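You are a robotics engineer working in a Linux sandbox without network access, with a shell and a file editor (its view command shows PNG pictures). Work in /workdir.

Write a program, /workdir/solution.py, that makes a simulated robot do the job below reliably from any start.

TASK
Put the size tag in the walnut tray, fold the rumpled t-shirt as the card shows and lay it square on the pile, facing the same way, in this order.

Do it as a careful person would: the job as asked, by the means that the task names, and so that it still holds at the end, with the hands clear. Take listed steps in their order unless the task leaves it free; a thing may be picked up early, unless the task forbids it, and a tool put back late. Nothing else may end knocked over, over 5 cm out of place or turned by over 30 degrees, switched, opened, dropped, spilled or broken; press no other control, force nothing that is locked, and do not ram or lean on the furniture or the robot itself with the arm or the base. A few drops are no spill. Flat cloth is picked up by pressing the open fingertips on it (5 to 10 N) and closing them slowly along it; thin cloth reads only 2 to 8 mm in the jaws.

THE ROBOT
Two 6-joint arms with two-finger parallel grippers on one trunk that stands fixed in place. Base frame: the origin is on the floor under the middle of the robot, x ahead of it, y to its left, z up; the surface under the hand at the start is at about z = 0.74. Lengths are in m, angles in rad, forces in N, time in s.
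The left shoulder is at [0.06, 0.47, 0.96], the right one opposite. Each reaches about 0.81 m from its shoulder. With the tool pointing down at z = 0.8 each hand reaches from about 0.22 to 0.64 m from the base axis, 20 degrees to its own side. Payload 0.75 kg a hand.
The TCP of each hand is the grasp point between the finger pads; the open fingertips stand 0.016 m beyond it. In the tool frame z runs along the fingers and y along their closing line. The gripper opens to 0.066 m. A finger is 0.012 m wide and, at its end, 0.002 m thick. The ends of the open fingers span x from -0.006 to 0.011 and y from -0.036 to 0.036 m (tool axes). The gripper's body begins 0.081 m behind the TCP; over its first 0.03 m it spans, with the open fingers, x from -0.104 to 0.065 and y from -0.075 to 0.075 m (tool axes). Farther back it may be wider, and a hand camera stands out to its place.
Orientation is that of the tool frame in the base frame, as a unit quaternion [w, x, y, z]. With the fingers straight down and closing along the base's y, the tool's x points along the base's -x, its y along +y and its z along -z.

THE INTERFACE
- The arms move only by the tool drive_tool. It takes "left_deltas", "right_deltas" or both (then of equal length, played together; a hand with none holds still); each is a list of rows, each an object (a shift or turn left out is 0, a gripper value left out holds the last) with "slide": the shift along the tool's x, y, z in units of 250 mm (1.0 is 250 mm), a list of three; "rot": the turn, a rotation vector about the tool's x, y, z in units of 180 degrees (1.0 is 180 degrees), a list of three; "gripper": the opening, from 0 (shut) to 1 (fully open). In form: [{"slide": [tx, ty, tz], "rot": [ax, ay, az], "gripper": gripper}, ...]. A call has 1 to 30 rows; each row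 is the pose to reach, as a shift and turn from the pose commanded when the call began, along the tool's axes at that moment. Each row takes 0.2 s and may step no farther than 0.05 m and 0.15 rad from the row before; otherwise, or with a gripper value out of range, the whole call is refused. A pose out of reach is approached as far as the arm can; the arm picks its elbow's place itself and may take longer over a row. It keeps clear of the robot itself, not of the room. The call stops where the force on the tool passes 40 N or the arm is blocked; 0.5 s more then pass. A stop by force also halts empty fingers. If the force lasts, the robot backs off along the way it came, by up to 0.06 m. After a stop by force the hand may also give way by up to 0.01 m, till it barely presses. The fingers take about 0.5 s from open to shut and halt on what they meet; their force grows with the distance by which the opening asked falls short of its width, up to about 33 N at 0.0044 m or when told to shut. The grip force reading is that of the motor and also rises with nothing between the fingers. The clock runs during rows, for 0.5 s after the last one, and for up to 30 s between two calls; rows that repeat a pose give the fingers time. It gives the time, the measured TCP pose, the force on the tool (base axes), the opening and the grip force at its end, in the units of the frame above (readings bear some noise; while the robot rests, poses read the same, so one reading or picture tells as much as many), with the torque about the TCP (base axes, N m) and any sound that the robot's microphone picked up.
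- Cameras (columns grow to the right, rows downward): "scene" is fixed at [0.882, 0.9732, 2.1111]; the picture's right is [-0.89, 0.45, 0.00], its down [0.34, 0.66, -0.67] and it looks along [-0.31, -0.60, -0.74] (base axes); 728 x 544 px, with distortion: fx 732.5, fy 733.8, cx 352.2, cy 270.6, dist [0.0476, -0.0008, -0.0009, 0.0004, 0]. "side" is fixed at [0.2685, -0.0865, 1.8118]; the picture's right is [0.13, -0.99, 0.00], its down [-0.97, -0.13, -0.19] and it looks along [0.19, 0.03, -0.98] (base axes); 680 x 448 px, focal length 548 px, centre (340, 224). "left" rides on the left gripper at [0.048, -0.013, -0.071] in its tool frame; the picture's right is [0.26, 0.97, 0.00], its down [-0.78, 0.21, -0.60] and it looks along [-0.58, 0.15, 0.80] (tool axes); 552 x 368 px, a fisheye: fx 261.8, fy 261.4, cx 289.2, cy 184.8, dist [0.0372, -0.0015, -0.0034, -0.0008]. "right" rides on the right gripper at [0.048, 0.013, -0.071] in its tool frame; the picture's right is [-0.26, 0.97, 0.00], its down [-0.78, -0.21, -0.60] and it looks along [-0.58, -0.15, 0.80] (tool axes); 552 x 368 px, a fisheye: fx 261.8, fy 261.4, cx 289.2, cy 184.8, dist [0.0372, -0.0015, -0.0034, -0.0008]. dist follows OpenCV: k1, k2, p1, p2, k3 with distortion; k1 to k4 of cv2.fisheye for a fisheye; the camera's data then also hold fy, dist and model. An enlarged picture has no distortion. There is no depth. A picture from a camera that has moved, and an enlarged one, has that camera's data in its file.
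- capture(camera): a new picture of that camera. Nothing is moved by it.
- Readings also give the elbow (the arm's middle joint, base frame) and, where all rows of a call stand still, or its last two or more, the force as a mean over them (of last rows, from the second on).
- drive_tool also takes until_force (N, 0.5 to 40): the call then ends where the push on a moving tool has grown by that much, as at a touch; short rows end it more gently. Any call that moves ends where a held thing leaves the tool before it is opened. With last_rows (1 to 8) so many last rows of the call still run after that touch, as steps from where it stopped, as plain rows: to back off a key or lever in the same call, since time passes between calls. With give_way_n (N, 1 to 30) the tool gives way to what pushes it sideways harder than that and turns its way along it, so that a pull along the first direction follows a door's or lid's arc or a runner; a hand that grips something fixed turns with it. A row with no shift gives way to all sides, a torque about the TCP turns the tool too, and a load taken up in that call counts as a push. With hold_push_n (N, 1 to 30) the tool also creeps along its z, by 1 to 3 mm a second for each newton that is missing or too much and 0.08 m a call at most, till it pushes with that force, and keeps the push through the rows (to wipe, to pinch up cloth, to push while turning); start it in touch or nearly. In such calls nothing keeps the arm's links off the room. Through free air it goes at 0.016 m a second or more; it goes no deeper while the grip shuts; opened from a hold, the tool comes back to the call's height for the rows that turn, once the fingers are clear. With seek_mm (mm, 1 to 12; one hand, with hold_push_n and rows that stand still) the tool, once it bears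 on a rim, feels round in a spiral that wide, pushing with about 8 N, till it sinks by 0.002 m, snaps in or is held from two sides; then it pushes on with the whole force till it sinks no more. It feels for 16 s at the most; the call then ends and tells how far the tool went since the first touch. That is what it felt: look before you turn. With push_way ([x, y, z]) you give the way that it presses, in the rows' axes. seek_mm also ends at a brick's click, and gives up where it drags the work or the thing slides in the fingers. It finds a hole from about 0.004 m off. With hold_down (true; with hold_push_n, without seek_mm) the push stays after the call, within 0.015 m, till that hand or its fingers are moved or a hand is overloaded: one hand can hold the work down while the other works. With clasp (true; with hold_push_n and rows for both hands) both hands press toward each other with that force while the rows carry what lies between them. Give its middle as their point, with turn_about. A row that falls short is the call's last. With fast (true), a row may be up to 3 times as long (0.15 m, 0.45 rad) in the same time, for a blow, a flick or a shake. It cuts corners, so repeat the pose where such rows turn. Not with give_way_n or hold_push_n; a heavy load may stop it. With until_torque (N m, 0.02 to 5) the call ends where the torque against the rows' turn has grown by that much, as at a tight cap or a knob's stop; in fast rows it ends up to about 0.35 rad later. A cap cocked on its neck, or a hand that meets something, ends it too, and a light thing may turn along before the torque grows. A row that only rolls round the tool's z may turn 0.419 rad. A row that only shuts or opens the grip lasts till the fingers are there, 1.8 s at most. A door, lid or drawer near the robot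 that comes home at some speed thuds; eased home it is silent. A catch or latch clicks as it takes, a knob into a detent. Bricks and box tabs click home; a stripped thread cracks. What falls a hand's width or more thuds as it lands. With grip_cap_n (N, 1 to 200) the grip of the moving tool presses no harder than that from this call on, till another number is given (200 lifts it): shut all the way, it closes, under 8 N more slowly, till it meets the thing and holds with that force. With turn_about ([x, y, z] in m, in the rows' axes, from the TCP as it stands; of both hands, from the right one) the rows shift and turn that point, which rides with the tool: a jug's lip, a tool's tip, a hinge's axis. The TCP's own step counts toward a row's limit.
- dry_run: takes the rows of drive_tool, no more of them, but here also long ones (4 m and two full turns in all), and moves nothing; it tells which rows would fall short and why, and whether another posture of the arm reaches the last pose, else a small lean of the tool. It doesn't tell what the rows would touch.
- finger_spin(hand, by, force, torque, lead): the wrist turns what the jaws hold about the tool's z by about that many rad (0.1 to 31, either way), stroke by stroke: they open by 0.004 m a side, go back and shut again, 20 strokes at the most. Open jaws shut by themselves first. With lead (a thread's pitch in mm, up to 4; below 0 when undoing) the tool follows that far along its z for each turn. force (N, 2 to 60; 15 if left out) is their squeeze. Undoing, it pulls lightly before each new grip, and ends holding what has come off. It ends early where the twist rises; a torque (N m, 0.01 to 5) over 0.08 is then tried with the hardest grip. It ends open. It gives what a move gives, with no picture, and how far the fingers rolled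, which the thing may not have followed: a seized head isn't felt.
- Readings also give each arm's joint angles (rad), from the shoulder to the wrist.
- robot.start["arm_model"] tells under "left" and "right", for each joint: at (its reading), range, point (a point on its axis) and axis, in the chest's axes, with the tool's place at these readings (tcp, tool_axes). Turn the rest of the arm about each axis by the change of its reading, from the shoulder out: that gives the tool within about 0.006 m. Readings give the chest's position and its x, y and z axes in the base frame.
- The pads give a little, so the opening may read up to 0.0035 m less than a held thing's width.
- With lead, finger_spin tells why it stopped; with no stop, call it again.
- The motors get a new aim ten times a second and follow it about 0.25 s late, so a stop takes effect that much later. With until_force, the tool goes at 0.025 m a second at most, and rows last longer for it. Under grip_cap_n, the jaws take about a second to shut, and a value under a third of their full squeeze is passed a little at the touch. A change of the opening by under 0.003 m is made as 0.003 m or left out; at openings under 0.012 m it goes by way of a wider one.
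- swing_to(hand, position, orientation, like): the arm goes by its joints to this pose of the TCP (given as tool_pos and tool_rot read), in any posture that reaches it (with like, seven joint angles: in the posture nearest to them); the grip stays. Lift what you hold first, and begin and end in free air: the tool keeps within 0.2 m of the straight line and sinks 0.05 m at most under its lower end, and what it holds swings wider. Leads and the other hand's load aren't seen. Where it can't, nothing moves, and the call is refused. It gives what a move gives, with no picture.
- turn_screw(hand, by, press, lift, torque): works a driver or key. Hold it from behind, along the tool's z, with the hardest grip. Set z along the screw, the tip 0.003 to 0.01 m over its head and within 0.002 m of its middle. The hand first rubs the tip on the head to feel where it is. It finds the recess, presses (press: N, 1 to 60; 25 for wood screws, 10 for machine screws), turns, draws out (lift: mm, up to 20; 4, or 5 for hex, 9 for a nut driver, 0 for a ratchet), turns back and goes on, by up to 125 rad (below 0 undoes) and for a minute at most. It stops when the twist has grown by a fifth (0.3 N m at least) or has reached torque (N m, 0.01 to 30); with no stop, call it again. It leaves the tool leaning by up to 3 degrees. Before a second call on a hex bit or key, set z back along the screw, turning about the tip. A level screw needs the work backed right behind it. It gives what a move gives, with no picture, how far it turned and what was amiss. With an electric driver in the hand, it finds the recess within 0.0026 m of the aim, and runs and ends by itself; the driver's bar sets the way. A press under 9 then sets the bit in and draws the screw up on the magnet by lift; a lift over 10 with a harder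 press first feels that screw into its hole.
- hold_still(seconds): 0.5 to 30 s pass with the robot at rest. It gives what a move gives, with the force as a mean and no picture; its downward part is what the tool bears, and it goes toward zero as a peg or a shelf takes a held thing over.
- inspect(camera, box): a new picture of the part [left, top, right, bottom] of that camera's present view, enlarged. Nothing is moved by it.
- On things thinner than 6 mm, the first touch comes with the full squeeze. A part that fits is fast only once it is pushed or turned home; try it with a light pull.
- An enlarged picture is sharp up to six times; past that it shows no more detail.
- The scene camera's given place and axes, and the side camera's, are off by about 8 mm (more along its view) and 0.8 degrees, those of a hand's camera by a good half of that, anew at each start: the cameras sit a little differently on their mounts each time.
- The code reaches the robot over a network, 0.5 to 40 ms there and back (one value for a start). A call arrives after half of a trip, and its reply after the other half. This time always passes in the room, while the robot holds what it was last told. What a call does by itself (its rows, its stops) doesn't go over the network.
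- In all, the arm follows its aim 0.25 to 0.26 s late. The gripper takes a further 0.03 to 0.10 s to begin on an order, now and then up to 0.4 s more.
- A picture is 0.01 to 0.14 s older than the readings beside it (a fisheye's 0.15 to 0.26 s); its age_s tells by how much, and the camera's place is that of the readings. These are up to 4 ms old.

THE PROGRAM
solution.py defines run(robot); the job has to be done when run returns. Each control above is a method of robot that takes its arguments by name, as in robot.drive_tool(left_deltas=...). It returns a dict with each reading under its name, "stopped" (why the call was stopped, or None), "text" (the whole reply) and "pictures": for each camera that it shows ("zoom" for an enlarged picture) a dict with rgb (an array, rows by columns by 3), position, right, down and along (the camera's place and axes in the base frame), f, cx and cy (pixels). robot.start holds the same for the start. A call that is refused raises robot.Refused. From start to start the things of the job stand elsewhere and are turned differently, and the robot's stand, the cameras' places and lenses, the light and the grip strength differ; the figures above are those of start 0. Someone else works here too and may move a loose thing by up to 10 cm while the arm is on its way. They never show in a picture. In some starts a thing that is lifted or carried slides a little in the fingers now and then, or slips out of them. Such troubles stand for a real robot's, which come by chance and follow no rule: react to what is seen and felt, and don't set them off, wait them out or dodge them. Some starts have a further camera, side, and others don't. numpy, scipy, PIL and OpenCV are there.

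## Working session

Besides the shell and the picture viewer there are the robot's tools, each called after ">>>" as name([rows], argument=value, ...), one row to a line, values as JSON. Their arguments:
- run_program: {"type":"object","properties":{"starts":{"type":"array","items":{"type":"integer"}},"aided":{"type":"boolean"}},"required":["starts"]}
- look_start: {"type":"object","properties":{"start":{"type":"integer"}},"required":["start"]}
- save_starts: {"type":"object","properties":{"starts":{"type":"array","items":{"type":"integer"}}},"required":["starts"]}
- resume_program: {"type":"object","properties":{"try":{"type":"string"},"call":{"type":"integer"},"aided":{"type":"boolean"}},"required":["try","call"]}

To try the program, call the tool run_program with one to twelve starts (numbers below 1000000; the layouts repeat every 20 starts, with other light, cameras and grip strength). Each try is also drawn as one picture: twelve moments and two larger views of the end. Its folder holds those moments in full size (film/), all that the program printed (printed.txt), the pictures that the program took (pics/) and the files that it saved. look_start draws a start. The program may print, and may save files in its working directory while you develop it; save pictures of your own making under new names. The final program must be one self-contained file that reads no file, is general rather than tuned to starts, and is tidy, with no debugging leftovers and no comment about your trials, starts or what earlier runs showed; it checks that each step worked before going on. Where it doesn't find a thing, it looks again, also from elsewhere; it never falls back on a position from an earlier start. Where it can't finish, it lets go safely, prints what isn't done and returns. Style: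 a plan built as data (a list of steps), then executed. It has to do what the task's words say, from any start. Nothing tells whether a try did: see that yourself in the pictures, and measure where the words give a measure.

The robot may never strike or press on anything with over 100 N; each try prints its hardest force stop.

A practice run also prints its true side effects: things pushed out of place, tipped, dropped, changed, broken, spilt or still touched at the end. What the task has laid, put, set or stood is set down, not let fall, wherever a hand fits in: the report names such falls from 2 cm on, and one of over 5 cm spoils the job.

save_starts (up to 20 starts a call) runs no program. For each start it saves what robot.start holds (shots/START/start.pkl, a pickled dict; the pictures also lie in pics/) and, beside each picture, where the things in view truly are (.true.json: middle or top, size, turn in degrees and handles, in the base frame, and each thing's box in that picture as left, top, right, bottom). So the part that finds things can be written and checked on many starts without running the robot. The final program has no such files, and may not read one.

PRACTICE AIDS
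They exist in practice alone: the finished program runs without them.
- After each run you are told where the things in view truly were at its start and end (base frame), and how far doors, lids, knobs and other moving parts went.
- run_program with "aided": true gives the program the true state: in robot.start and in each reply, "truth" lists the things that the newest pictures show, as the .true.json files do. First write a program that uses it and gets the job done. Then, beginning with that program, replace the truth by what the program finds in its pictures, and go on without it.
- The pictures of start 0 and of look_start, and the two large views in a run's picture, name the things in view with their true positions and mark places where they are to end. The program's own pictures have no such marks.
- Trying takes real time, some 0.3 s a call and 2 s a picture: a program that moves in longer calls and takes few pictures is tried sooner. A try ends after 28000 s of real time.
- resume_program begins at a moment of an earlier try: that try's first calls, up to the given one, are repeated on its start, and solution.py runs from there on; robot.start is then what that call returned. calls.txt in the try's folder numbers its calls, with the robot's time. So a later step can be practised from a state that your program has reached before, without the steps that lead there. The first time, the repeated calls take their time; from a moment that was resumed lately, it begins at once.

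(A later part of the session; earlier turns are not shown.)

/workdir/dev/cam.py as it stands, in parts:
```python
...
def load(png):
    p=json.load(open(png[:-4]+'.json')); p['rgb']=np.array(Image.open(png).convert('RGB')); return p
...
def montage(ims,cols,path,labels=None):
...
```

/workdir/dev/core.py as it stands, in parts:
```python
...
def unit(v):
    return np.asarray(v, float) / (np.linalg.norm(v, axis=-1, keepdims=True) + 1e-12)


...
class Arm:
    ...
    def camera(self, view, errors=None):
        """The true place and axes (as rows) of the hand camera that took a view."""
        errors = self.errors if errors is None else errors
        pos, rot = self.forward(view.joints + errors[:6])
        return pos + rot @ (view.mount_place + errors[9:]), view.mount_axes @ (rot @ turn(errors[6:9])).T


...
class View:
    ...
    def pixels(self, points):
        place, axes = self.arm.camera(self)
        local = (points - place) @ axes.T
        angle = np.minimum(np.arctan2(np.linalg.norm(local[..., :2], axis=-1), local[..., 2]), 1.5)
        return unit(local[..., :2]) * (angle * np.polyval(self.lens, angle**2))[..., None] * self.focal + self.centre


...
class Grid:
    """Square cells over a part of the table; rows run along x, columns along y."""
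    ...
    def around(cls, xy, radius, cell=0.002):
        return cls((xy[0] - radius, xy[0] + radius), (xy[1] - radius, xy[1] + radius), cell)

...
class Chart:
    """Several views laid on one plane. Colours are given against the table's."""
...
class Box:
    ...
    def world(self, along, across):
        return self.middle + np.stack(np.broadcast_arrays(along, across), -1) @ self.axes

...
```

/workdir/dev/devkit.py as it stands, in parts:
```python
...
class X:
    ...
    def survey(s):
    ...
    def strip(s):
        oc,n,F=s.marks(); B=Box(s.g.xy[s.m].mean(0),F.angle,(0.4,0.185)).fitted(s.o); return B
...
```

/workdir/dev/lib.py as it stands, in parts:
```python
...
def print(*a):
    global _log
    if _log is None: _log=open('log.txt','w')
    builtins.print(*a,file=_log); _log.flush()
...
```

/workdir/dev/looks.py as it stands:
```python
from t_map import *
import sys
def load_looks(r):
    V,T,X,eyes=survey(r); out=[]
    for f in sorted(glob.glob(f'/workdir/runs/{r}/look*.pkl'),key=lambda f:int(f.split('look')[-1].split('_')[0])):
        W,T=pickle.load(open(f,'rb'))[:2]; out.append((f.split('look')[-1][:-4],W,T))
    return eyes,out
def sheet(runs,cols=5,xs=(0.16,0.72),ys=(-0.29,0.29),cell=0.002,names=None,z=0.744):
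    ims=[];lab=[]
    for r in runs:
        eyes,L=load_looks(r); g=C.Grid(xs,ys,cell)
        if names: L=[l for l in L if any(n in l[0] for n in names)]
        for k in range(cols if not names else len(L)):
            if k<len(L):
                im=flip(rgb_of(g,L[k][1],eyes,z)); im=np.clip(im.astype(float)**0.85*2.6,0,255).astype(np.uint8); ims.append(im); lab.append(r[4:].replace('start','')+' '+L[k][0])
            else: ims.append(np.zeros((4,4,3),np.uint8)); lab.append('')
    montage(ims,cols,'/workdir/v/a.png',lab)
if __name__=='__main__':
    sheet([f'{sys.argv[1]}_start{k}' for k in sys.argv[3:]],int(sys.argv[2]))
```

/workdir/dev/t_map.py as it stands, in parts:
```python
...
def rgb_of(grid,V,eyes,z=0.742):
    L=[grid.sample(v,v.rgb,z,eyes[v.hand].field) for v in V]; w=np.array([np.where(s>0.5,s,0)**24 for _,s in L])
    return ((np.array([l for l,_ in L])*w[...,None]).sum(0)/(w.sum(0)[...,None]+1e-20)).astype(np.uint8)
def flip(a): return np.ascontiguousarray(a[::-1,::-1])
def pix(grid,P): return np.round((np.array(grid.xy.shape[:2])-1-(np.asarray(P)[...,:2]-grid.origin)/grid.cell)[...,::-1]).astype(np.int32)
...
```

View /workdir/v/b.png

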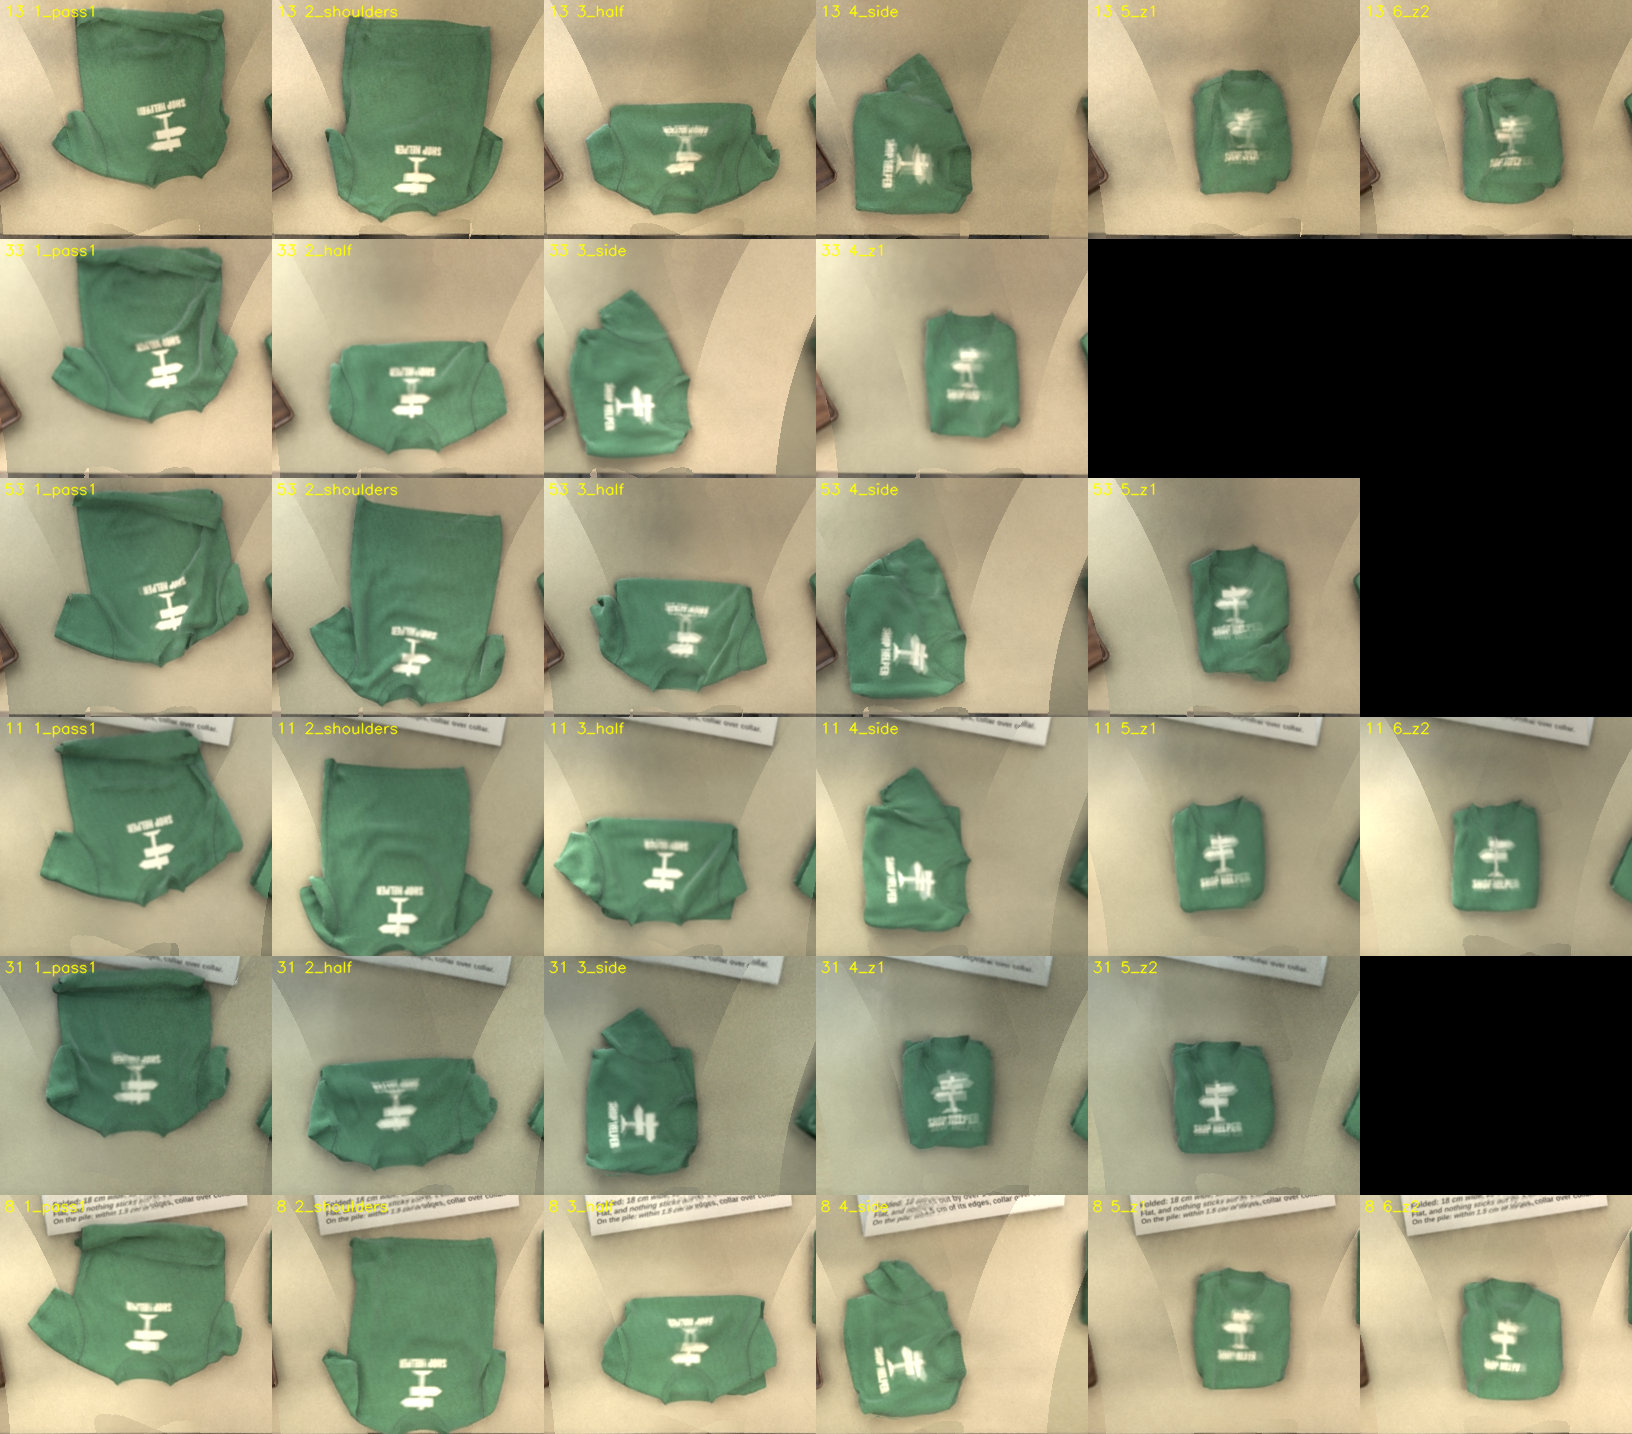

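View /workdir/v/a.png

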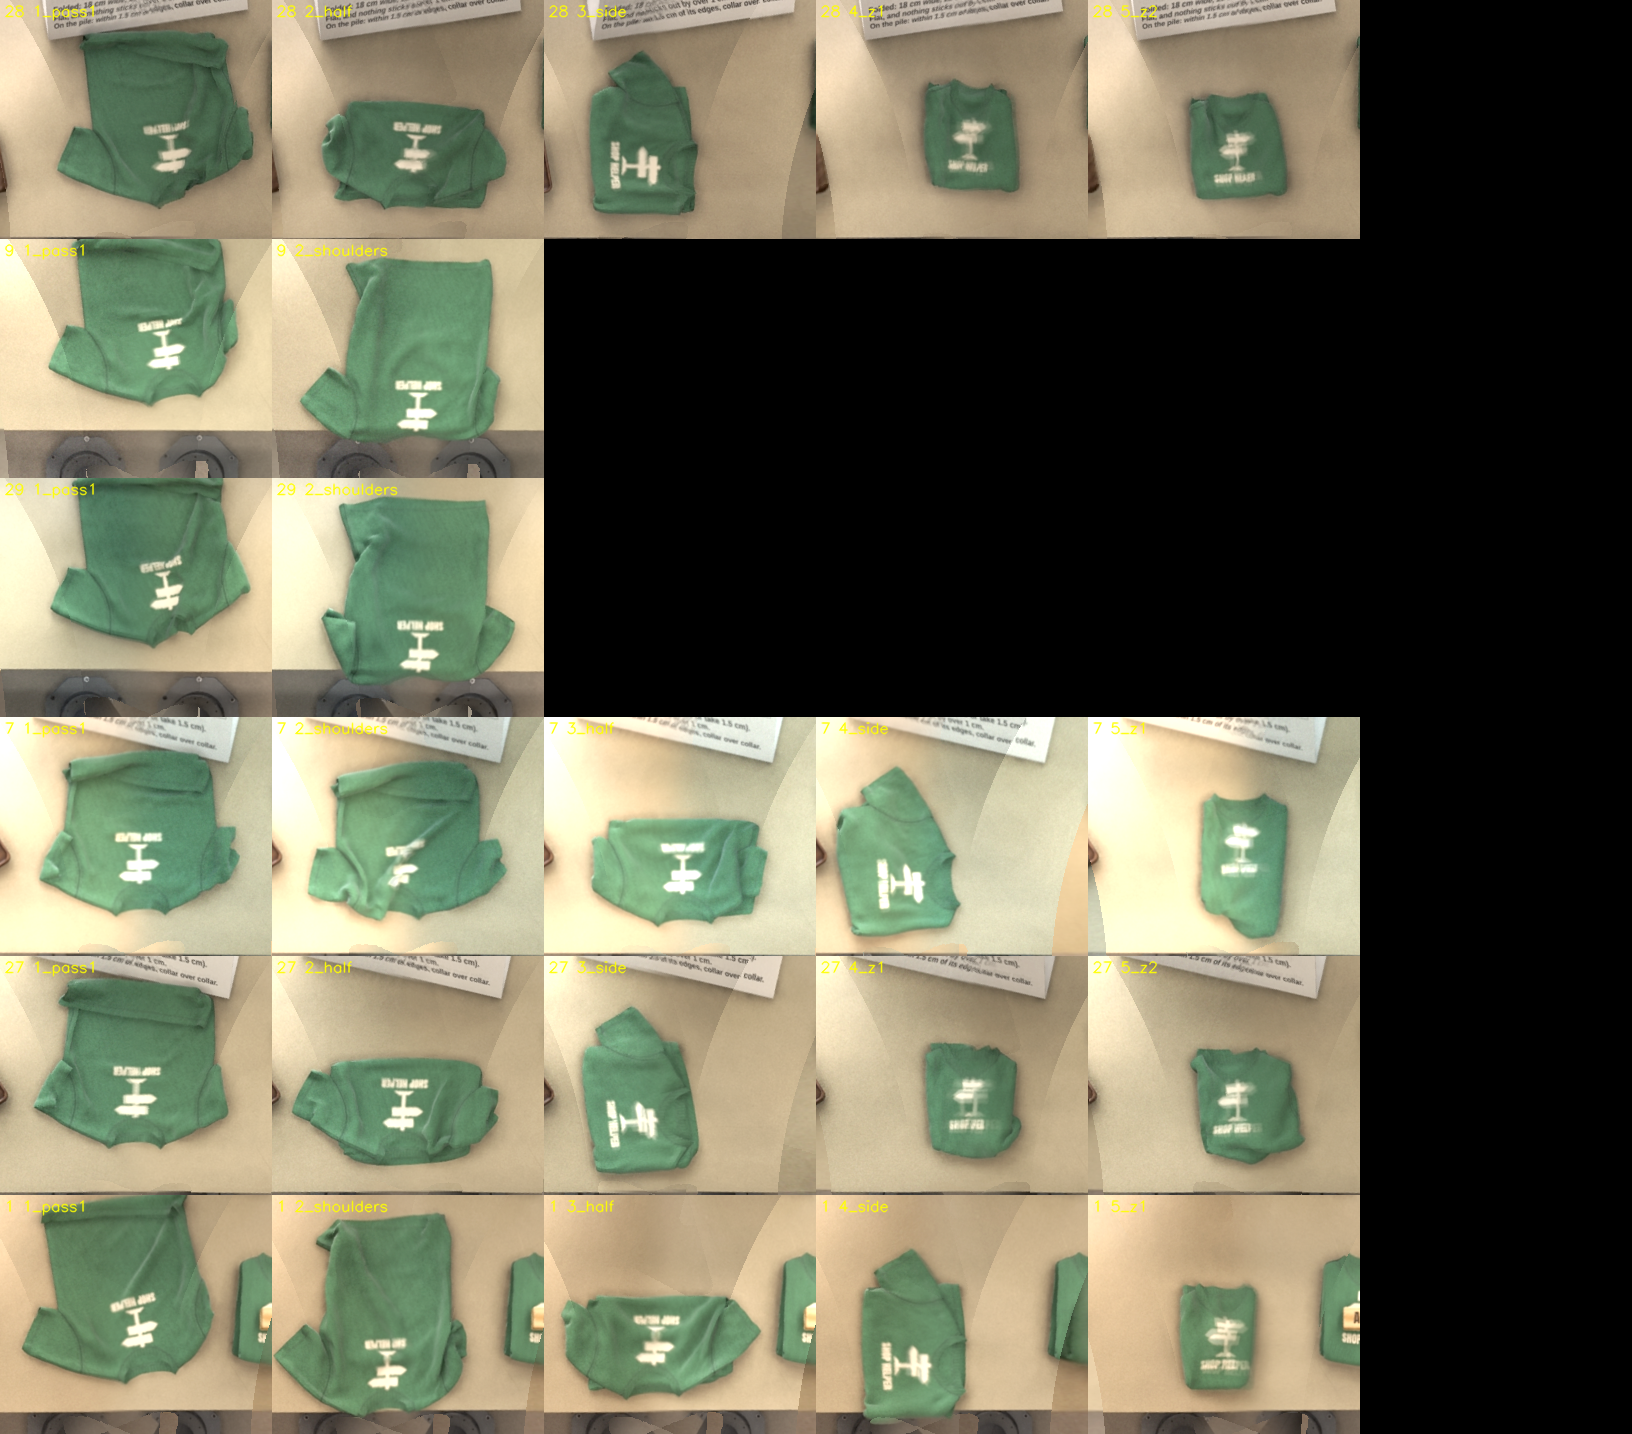

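```bash
cd /workdir/runs; cat > ../dev/brief.py <<'E'
import sys,re
for r in sys.argv[1:]:
    out=[]
    for l in open(f'/workdir/runs/{r}/log.txt'):
        l=l.replace('array','').replace('np.float64','')
        if l.startswith('pinch'): out.append('p'+'/'.join(str(round(float(v)*1000,1)) for v in re.findall(r"': \(([\d.]+),",l)))
        elif l.startswith('draped'): out.append('d'+('' if 'True' in l else '!')+'/'.join(str(round(float(v)*1000,1)) for v in re.search(r'\[(.*?)\]',l)[1].split(',')))
        elif l.startswith('=='): out.append('\n  '+l.split()[1]+' top '+l.split()[-1])
        elif l.startswith(('print','box','end')): out.append(re.sub(r'[\s,]+',' ',re.sub(r'[()\[\]]','',l)).strip().replace('0.','.'))
        elif l.startswith('line'): out.append('line '+' '.join(v[:6] for v in l.split()[1:4]))
        elif l.startswith(('  note','  STOP')): out.append(l.strip()[:110])
    print(r,' '.join(out))
E
python3 ../dev/brief.py 022_start{13,33,53,11,31,8,28,7,27,1}
```

```text
022_start13 p3.3/3.1 d2.9/2.9 
  pass1 top 0.78 print .95 .06 .3252 -.0701 -168.5 -.3589 .2705 .002 p3.5/2.4 d3.1/2.4 
  shoulders top 0.766 print .94 .04 .2313 .0042 176.2 -.4262 -.016 .0032 p2.4/2.0 d2.6/2.0 
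  half top 0.779 print .91 .06 .2725 .0071 178.5 -.2087 -.0546 .0013 line -0.1 -0.034 -0.185 p4.0/5.5 d3.5/5.1 
  side top 0.782 print .87 .08 .3502 -.0035 -92.4 -.2223 -.0895 .0016 line 0.087 -0.042 -0.211 p4.4/5.9 d4.0/5.5 end .3038 .0395 .4751 .0461 
  z1 top 0.796 print .83 .22 .5273 -.0152 2.3 -.2277 -.0027 .0065 box .4233 -.0234 5.1 .2429 .1944 -.13 -.102 .1283 .1014 neck .1043 -.0012 line 0.0812 -0.044 -0.210 p5.1/6.4 d4.6/6.2 end .3045 .0395 .4748 .0419 
  z2 top 0.792 print .9 .22 .5131 -.0054 1.7 -.2331 -.0478 .0097 box .4045 -.0191 1.0 .2505 .203 -.1287 -.1082 .1302 .1042 neck .1089 .0118
022_start33 p2.4/3.1 d2.2/2.9 
  pass1 top 0.777 print .93 .06 .3297 -.0615 -169.3 -.3575 .1608 .0042 p2.4/2.2 d2.4/2.2 
  half top 0.769 print .94 .06 .2672 .0074 179.5 -.2142 -.0683 .0012 line -0.1 -0.034 -0.190 p3.5/4.6 p7.7 d4.8/4.4 
  side top 0.776 print .93 .05 .3542 .0088 -88.0 -.2253 -.1723 .0043 line 0.087 -0.045 -0.214 p3.5/4.2 p4.8 d4.6/4.0 end .3034 .041 .4756 .0443 
  z1 top 0.777 print .9 .09 .5284 -.0179 -.9 -.2377 .0072 .0102 box .4135 -.0285 2.4 .2436 .191 -.1288 -.098 .1345 .1001 neck .1152 .0058
022_start53 p3.5/3.2 d2.9/3.2 
  pass1 top 0.767 print .93 .03 .3236 -.0796 -167.2 -.3551 .2391 .0037 p4.6/4.1 d3.2/2.0 
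  shoulders top 0.769 print .92 .05 .2244 .0193 172.9 -.4096 -.0122 .0023 p3.5/3.2 d2.9/1.2 
  half top 0.776 print .9 .04 .2673 .0103 175.8 -.2173 -.0131 .0015 line -0.1 -0.034 -0.198 p4.9/3.8 p2.9 p5.5 d4.1/4.9 
  side top 0.785 print .9 .06 .3245 .0013 -93.7 -.2333 -.1387 .002 line 0.087 -0.062 -0.222 p4.1/3.5 p3.8 p4.3 d3.8/4.1 end .3065 .0403 .4732 .0421 
  z1 top 0.804 print .88 .05 .5336 .003 3.8 -.2451 .2251 .0064 box .4206 -.0223 2.7 .2523 .1962 -.1478 -.1019 .1321 .1061 neck .1141 .0199
022_start11 p2.7/4.3 d2.3/4.3 
  pass1 top 0.775 print .94 .05 .3246 -.0474 -167.5 -.3466 .1112 .0017 p3.1/3.1 d2.7/2.7 
  shoulders top 0.77 print .94 .07 .1812 .0369 178.2 -.4113 .0106 .0034 p2.7/2.7 d2.7/2.3 
  half top 0.782 print .94 .06 .2759 .0556 175.9 -.2085 -.0291 .0011 line -0.1 -0.034 -0.185 p4.7/5.5 d4.3/5.1 
  side top 0.768 print .92 .07 .3583 -.0107 -89.7 -.2088 -.044 .0042 line 0.087 -0.034 -0.190 p4.7/5.1 d4.3/4.7 end .3114 .0804 .4711 .083 
  z1 top 0.784 print .91 .02 .5108 .0338 5.8 -.2116 -.0359 .0081 box .4063 .0224 4.4 .215 .1876 -.1097 -.0968 .1202 .0959 neck .1051 .0033 line 0.0810 -0.034 -0.194 p7.8/4.7 d7.4/4.3 end .3088 .0784 .4712 .083 
  z2 top 0.779 print .92 .06 .5047 .0165 -.6 -.2094 -.0138 .0034 box .4031 .0137 -.5 .2145 .1804 -.1091 -.092 .1193 .092 neck .1015 .0036
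022_start31 p2.3/6.5 d2.3/5.8 
  pass1 top 0.783 print .9 .11 .3309 .0115 -179.3 -.3405 -.0309 .0027 p2.3/2.9 d2.3/2.9 
  half top 0.771 print .9 .09 .2752 .0334 -176.7 -.2057 -.0135 .0013 line -0.1 -0.034 -0.186 p5.6/6.1 d4.9/5.0 
  side top 0.775 print .92 .04 .3506 .0017 -88.1 -.2086 .0244 .0029 line 0.087 -0.034 -0.185 p4.3/6.1 d4.0/5.6 end .3109 .0789 .4684 .0847 
  z1 top 0.787 print .88 .05 .5096 .0296 4.9 -.2096 .0614 .0037 box .413 .0232 .6 .2233 .1844 -.1146 -.0955 .1167 .0949 neck .0967 .0055 line 0.0817 -0.034 -0.185 p4.1/5.8 d4.0/5.6 end .3111 .0783 .4685 .0822 
  z2 top 0.783 print .94 .02 .4925 .0362 1.8 -.2034 .0023 .0023 box .4033 .0152 2.5 .2254 .2033 -.1144 -.1061 .1166 .1053 neck .09 .0172
022_start8 p6.7/3.2 d2.4/3.0 
  pass1 top 0.776 print .94 .05 .3105 -.0043 177.5 -.3297 -.0483 .0021 p4.3/2.7 d3.5/2.4 
  shoulders top 0.768 print .95 .06 .1918 -.0129 179.0 -.416 .0226 .0012 p2.4/3.2 d2.4/3.2 
  half top 0.776 print .92 .07 .2812 -.007 -179.5 -.2049 -.0165 .0011 line -0.1 -0.034 -0.183 p3.2/4.9 p3.5 p5.9 d3.5/4.1 
  side top 0.778 print .92 .06 .3621 .0129 -79.5 -.2151 -.0724 .0023 line 0.087 -0.034 -0.197 p3.8/6.2 p5.1 d5.1/4.6 end .3088 .0434 .4754 .045 
  z1 top 0.781 print .92 .04 .5181 -.0193 -1.3 -.2205 -.0605 .0048 box .4171 -.0239 -.7 .2384 .1979 -.1219 -.1004 .1266 .1039 neck .1009 .0058 line 0.0800 -0.034 -0.182 p3.5/6.5 p3.8 p4.1 d3.8/6.2 end .31 .0386 .4707 .0418 
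  z2 top 0.783 print .93 .06 .4952 -.0127 -5.0 -.2199 -.0011 .011 box .3943 -.0191 -.4 .2388 .2063 -.1206 -.1073 .1274 .1073 neck .1008 .007
022_start28 p2.1/7.5 d2.0/3.4 
  pass1 top 0.769 print .93 .02 .2803 -.0754 -17.9 -.3577 .1484 .003 p3.2/2.4 d2.7/2.0 
  half top 0.777 print .94 .04 .2788 .0099 174.9 -.2049 -.0133 .0021 line -0.1 -0.034 -0.181 p6.2/6.0 d4.4/4.7 
  side top 0.772 print .95 .04 .3497 -.0029 -91.0 -.2026 -.0986 .0032 line 0.087 -0.034 -0.190 p3.3/3.3 p4.4/6.5 d4.2/6.0 end .3127 .0415 .4684 .0444 
  z1 top 0.776 print .93 .05 .5061 -.0272 -3.0 -.2005 -.0169 .0047 box .4111 -.0253 .3 .2117 .1922 -.1116 -.0985 .1192 .0994 neck .095 -.0025 line 0.0808 -0.034 -0.165 p5.4/7.4 d5.0/7.2 end .3238 .0383 .4547 .0482 
  z2 top 0.781 print .94 .06 .4804 -.0042 2.2 -.1935 -.0311 .0033 box .3919 -.014 4.5 .2079 .1921 -.1068 -.1001 .1105 .101 neck .0891 .0028
022_start7 p3.1/4.4 d3.1/3.7 
  pass1 top 0.774 print .94 .06 .2934 .0058 -178.7 -.3315 -.069 .0024 p4.1/4.1 STOPPED drive_tool 73.1 stopped in row 4 (right hand): the held thing left the tool; the commanded pose is now d!3.7/0.0 
  shoulders top 0.774 print .82 .31 .2787 .0208 -177.3 -.3206 -.1076 .0032 p2.7/3.1 d2.7/3.1 
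  half top 0.773 print .94 .03 .2711 .0076 -179.6 -.2138 .0038 .0014 line -0.1 -0.034 -0.197 p6.8/3.7 p4.8 d6.1/3.1 
  side top 0.779 print .92 .1 .3554 .0097 -87.1 -.2319 -.1748 .0013 line 0.087 -0.061 -0.224 p5.4/3.4 p5.8 d4.1/3.4 end .2985 .0389 .4772 .0354 
  z1 top 0.781 print .91 .05 .5335 -.0255 -3.0 -.2698 .4545 .0127 box .3844 -.0239 -3.9 .2769 .1738 -.1431 -.0898 .1527 .0907 neck .1489 .0085
022_start27 p7.3/3.2 d2.7/3.0 
  pass1 top 0.775 print .95 .06 .3036 .0165 178.9 -.3437 .0744 .0013 p2.4/3.5 d2.4/3.5 
  half top 0.773 print .95 .05 .2769 .0283 177.8 -.2075 -.0368 .002 line -0.1 -0.034 -0.181 p3.8/6.7 p7.8 d7.6/5.4 
  side top 0.77 print .94 .03 .3635 .0023 -84.3 -.2036 -.0688 .004 line 0.087 -0.034 -0.188 p4.9/4.3 d4.3/4.1 end .3139 .04 .4668 .0448 
  z1 top 0.789 print .89 .13 .5014 -.0231 -2.1 -.2175 .0643 .01 box .3972 -.0262 1.2 .2313 .1852 -.1196 -.1028 .1185 .0957 neck .1043 .0008 line 0.0735 -0.034 -0.188 p1.9/6.2 p2.4 p3.2 d3.0/4.9 end .3101 .0408 .4691 .0444 
  z2 top 0.78 print .92 .07 .4928 -.0037 1.3 -.2129 .2107 .0241 box .3899 -.0348 6.8 .2134 .2038 -.1229 -.1098 .1234 .109 neck .1058 .0187
022_start1 STOPPED drive_tool 35.5 stopped in row 1 (right hand): the force on the tool passed its limit at 40 N (the rea p3.4/4.8 d3.0/4.6 
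  pass1 top 0.772 print .94 .05 .3248 -.014 -166.5 -.3758 .1126 .0018 p4.2/2.9 d3.7/1.9 
  shoulders top 0.767 print .92 .04 .2336 .0556 -178.9 -.4164 -.0641 .0024 p4.2/2.9 d4.2/2.9 
  half top 0.772 print .93 .03 .2841 .0704 177.6 -.2015 -.0625 .001 line -0.1 -0.034 -0.180 p7.2/6.4 d6.7/5.1 
  side top 0.777 print .93 .05 .3453 -.0021 -88.6 -.2028 -.0433 .0022 line 0.087 -0.034 -0.186 p4.6/6.1 d3.8/4.6 end .3082 .0776 .4685 .0822 
  z1 top 0.782
```

```bash
cd /workdir/runs; ls 022_start11/film 022_start11 | head -50; grep -h "^==" 021_start53/log.txt 020_start13/log.txt 020_start33/log.txt | awk '{print $2,$NF}' | tr '\n' ';'; grep -A3 STOPPED 022_start1/log.txt | cut -c1-400; grep -B6 STOPPED 022_start1/log.txt | cut -c1-300; grep STOPPED 022_start7/log.txt | cut -c1-400; python3 - <<'E'
import pickle,sys
sys.path.insert(0,'/workdir/dev')
V,T=pickle.load(open('022_start11/look6_z2.pkl','rb')); print(T['shirt']); print(T['top'])
E
```

```text
022_start11:
cal.pkl
calls.txt
film
film.png
log.txt
look1_pass1.pkl
look2_shoulders.pkl
look3_half.pkl
look4_side.pkl
look5_z1.pkl
look6_z2.pkl
pics
printed.txt
solution.py

022_start11/film:
00_0s.png
01_12s.png
02_32s.png
03_57s.png
04_74s.png
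05_88s.png
06_99s.png
07_113s.png
08_137s.png
09_172s.png
10_193s.png
11_217s.png
pass1 0.773;flat 0.781;half 0.766;side 0.77;z1 0.777;z2 0.774;pass1 0.769;turned 0.765;fold1 0.761;strip 0.764;tuck 0.776;packet 0.78;carried 0.799;pass1 0.768;turned 0.777;fold1 0.768;strip 0.769;tuck 0.785;packet 0.794;carried 0.791;  STOPPED drive_tool 35.5 stopped in row 1 (right hand): the force on the tool passed its limit at 40 N (the readings are from after the stop); the commanded pose is now the measured one
pinch 36.3 {'left': (0.0034, array([ 0.0018, -0.0008,  0.0019])), 'right': (0.0048, array([-0.0045,  0.004 ,  0.0018]))}
hem at 0.655
draped True [0.003, 0.0046] {'left': array([-0.0033, -0.0049, -0.0026, -0.0029,  0.2289, -0.1765]), 'right': array([-0.0035,  0.0059,  0.0081,  0.0036,  0.5339,  0.3742])}
edge 0.24229514854156475 t 17.0 (array([ 0.8554, -0.0818]), -0.2040958922283184, array([0.2   , 0.4297]))
{'sh': 1, 'ws': 0.105, 'Lm': 0.205, 'w': 0.13, 'gm': 0.55, 'f': 0.1, 'g': 0.72, 'W': 0.17, 'h': 0.175, 'low': 0.028, 'wipe': 0.012, 'w2': 0.087}
poses {'left': array([ 0.4248,  0.2393,  0.756 , -1.4639,  0.    , -0.    ]), 'right': array([0.4545, 0.0613, 0.757 , 1.4375, 0.0638, 0.4757])}
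press {'left': (array([ 0.0017, -0.0005,  0.0019]), 0.0039, [1.1, -1.4, 13.1]), 'right': (array([-0.0001,  0.0018,  0.0019]), 0.0039, [0.2, -0.6, 8.0])}
  STOPPED drive_tool 35.5 stopped in row 1 (right hand): the force on the tool passed its limit at 40 N (the readings are from after the stop); the commanded pose is now the measured one
  STOPPED drive_tool 73.1 stopped in row 4 (right hand): the held thing left the tool; the commanded pose is now the measured one
{'name': 'rumpled green t-shirt', 'centre': [0.396, 0.016, 0.752], 'corners': [[0.295, 0.1, 0.756], [0.296, -0.065, 0.745], [0.508, -0.061, 0.752], [0.493, 0.109, 0.757]], 'top_z': 0.779, 'own_corners': [[0.49, 0.045, 0.742], [0.498, -0.004, 0.744], [0.389, 0.027, 0.741], [0.433, -0.02, 0.75]], 'lies_open': 0.28, 'neck': [0.511, 0.022, 0.745]}
{'name': 'folded green t-shirt', 'centre': [0.391, -0.344, 0.771], 'size': [0.189, 0.229, 0.021], 'yaw': -117.0, 'tilt': 0, 'foot_top_z': [0.761, 0.782]}
```

```bash
cd /workdir/dev; cat > obl.py <<'E'
"""oblique close-ups of a packet from the look views themselves"""
from looks import *
def rectified(v,c,size=0.19,n=380):
    place,axes=v.arm.camera(v); d=C.unit(c-place); r=C.unit(np.cross(d,[0,0,1])); u=np.cross(d,r); a,b=np.meshgrid(np.linspace(-size,size,n),np.linspace(-size*.8,size*.8,int(n*.8)))
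    p=v.pixels(c+a[...,None]*r+b[...,None]*u).astype(np.float32); im=cv2.remap(v.rgb,p[...,0],p[...,1],cv2.INTER_CUBIC); return np.clip(im.astype(float)**0.85*2.6,0,255).astype(np.uint8)
if __name__=='__main__':
    ims=[];lab=[]
    for a in sys.argv[1:]:
        r,n=a.split(':'); eyes,L=load_looks(r); name,W,T=[l for l in L if n in l[0]][0]
        for v in W: ims.append(rectified(v,np.array(T['shirt']['centre']))); lab.append(a)
    montage(ims,4,'/workdir/v/a.png',lab)
E
python3 obl.py 022_start11:z2 022_start28:z1 022_start31:z1 022_start8:z1
```

```text
(no output)
```

View /workdir/v/a.png

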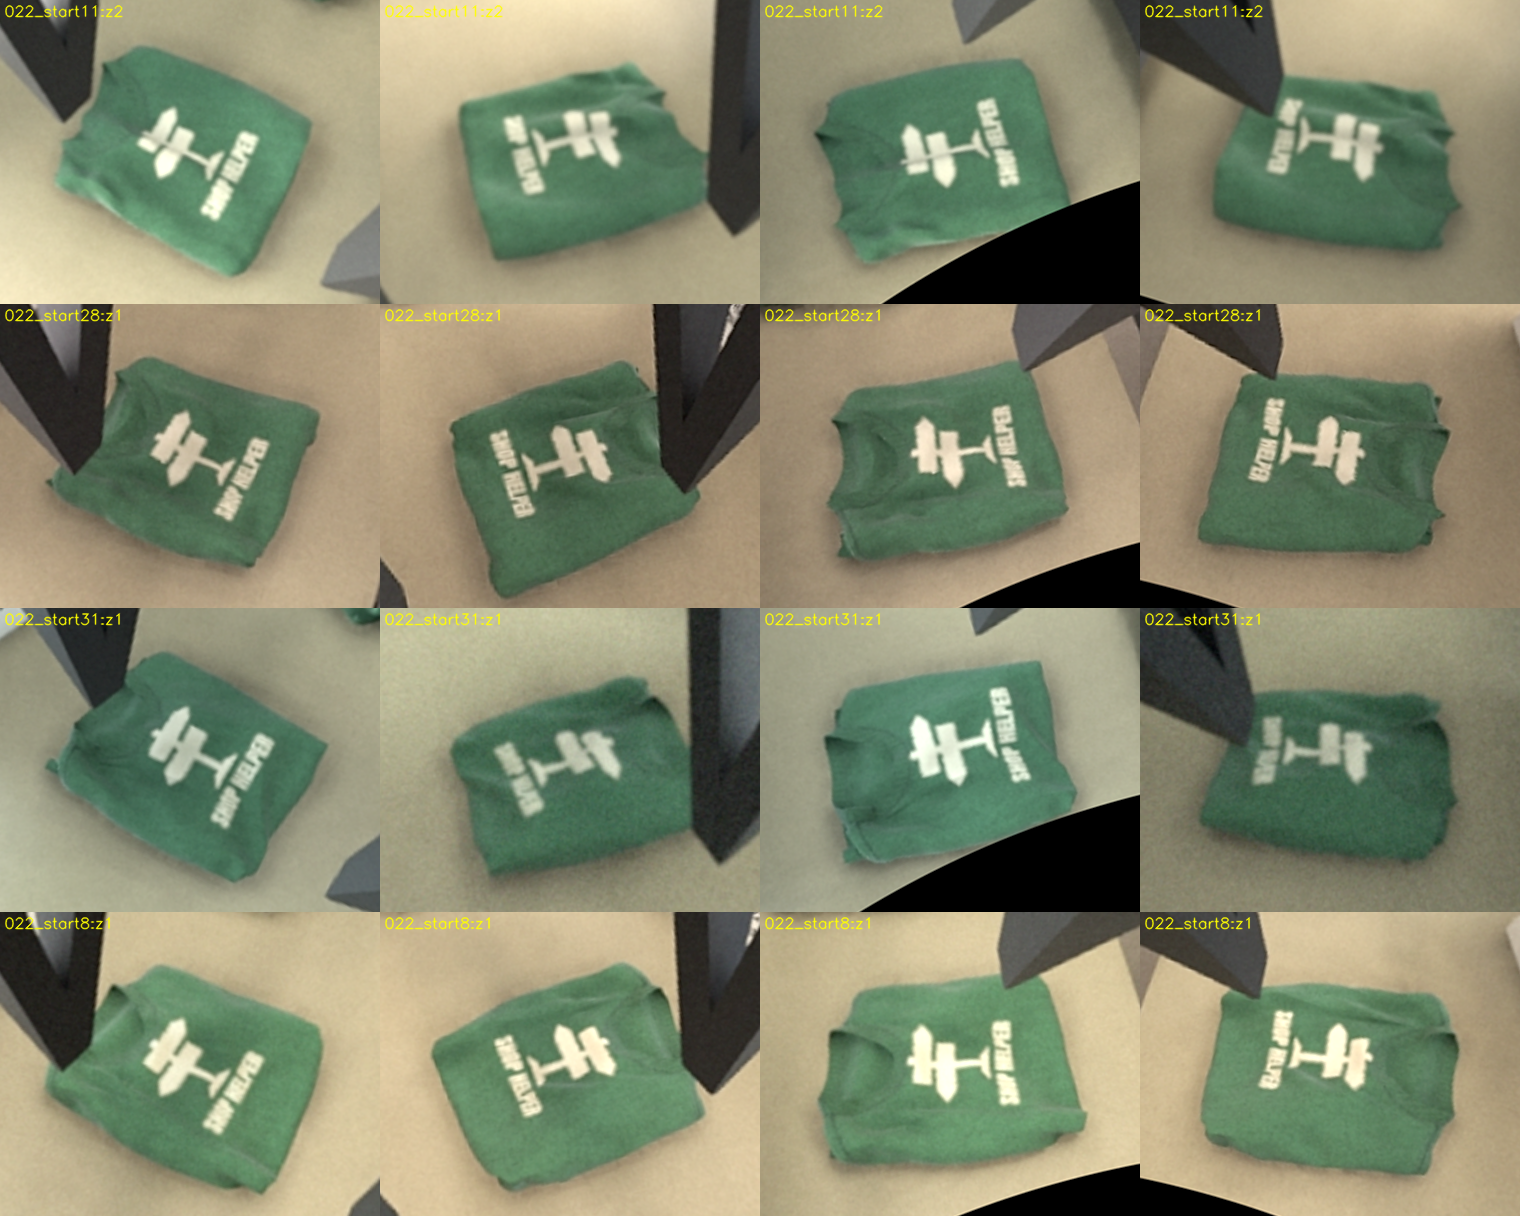

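```bash
cd /workdir/dev; grep -l "left the tool" ../runs/*/log.txt; cat > t_tag.py <<'E'
from looks import *
ims=[];lab=[]
for r in ('022_start13','022_start31','022_start7','022_start1'):
    V,T,X,eyes=survey(r); c=np.array(T['top']['centre'][:2]); g=C.Grid.around(c,0.16,0.0008); ch=C.Chart(g,V,eyes,0.782)
    im=flip(rgb_of(g,V,eyes,0.782)); B=C.Box(c,np.radians(T['top']['yaw']+90),(0.229,0.189)); cv2.polylines(im,[pix(g,B.world(np.array([1,1,-1,-1])*0.1145,np.array([1,-1,-1,1])*0.0945))],True,(255,0,255)); ims.append(im); lab.append(r)
for r in ('022_start13','022_start31','022_start7','022_start1'):
    V,T,X,eyes=survey(r); c=np.array(T['walnut tray']['centre'][:2]); g=C.Grid.around(c,0.16,0.0008); ims.append(flip(rgb_of(g,V,eyes,0.755))); lab.append(r)
montage(ims,4,'/workdir/v/a.png',lab)
E
python3 t_tag.py; ls ../shots | wc -l; python3 - <<'E'
import json,glob,numpy as np,cv2
tiles=[]
for k in range(20):
    T={}
    for f in glob.glob(f'/workdir/shots/{k}/pics/*.true.json'):
        j=json.load(open(f)); 
        for t in (j['things'] if isinstance(j,dict) else j):
            if 'centre' in t: T[t['name']+(str(t['centre'][2]>0.76) if t['name'].startswith('folded') else '')]=t
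    im=np.full((190,320,3),235,np.uint8); px=lambda p:(int(160-p[1]*240),int(225-p[0]*240))
    for n,t in T.items():
        if 'corners' in t: cv2.fillPoly(im,[cv2.convexHull(np.array([px(p) for p in t['corners']+t['own_corners']]))],(60,160,60))
        else:
            a=np.radians(t['yaw']); s=t['size']; P=[np.array(t['centre'][:2])+i*s[0]/2*np.array([np.cos(a),np.sin(a)])+j*s[1]/2*np.array([-np.sin(a),np.cos(a)]) for i,j in((1,1),(1,-1),(-1,-1),(-1,1))]
            cv2.polylines(im,[np.array([px(p) for p in P])],True,(0,0,160) if 'tray' in n else (0,0,0))
    cv2.polylines(im,[np.array([px(p) for p in [(.28,.215),(.36,.185),(.44,.145),(.52,.085),(.6,0),(.52,-.085),(.44,-.145),(.36,-.185),(.28,-.215)]])],True,(255,0,0)); cv2.putText(im,str(k),(4,16),0,0.5,0); im[-1]=0; im[:,-1]=0; tiles.append(im)
cv2.imwrite('/workdir/v/b.png',np.vstack([np.hstack(tiles[i:i+5]) for i in range(0,20,5)]))
E
```

```text
../runs/021_start28/log.txt
../runs/022_start7/log.txt
20
```

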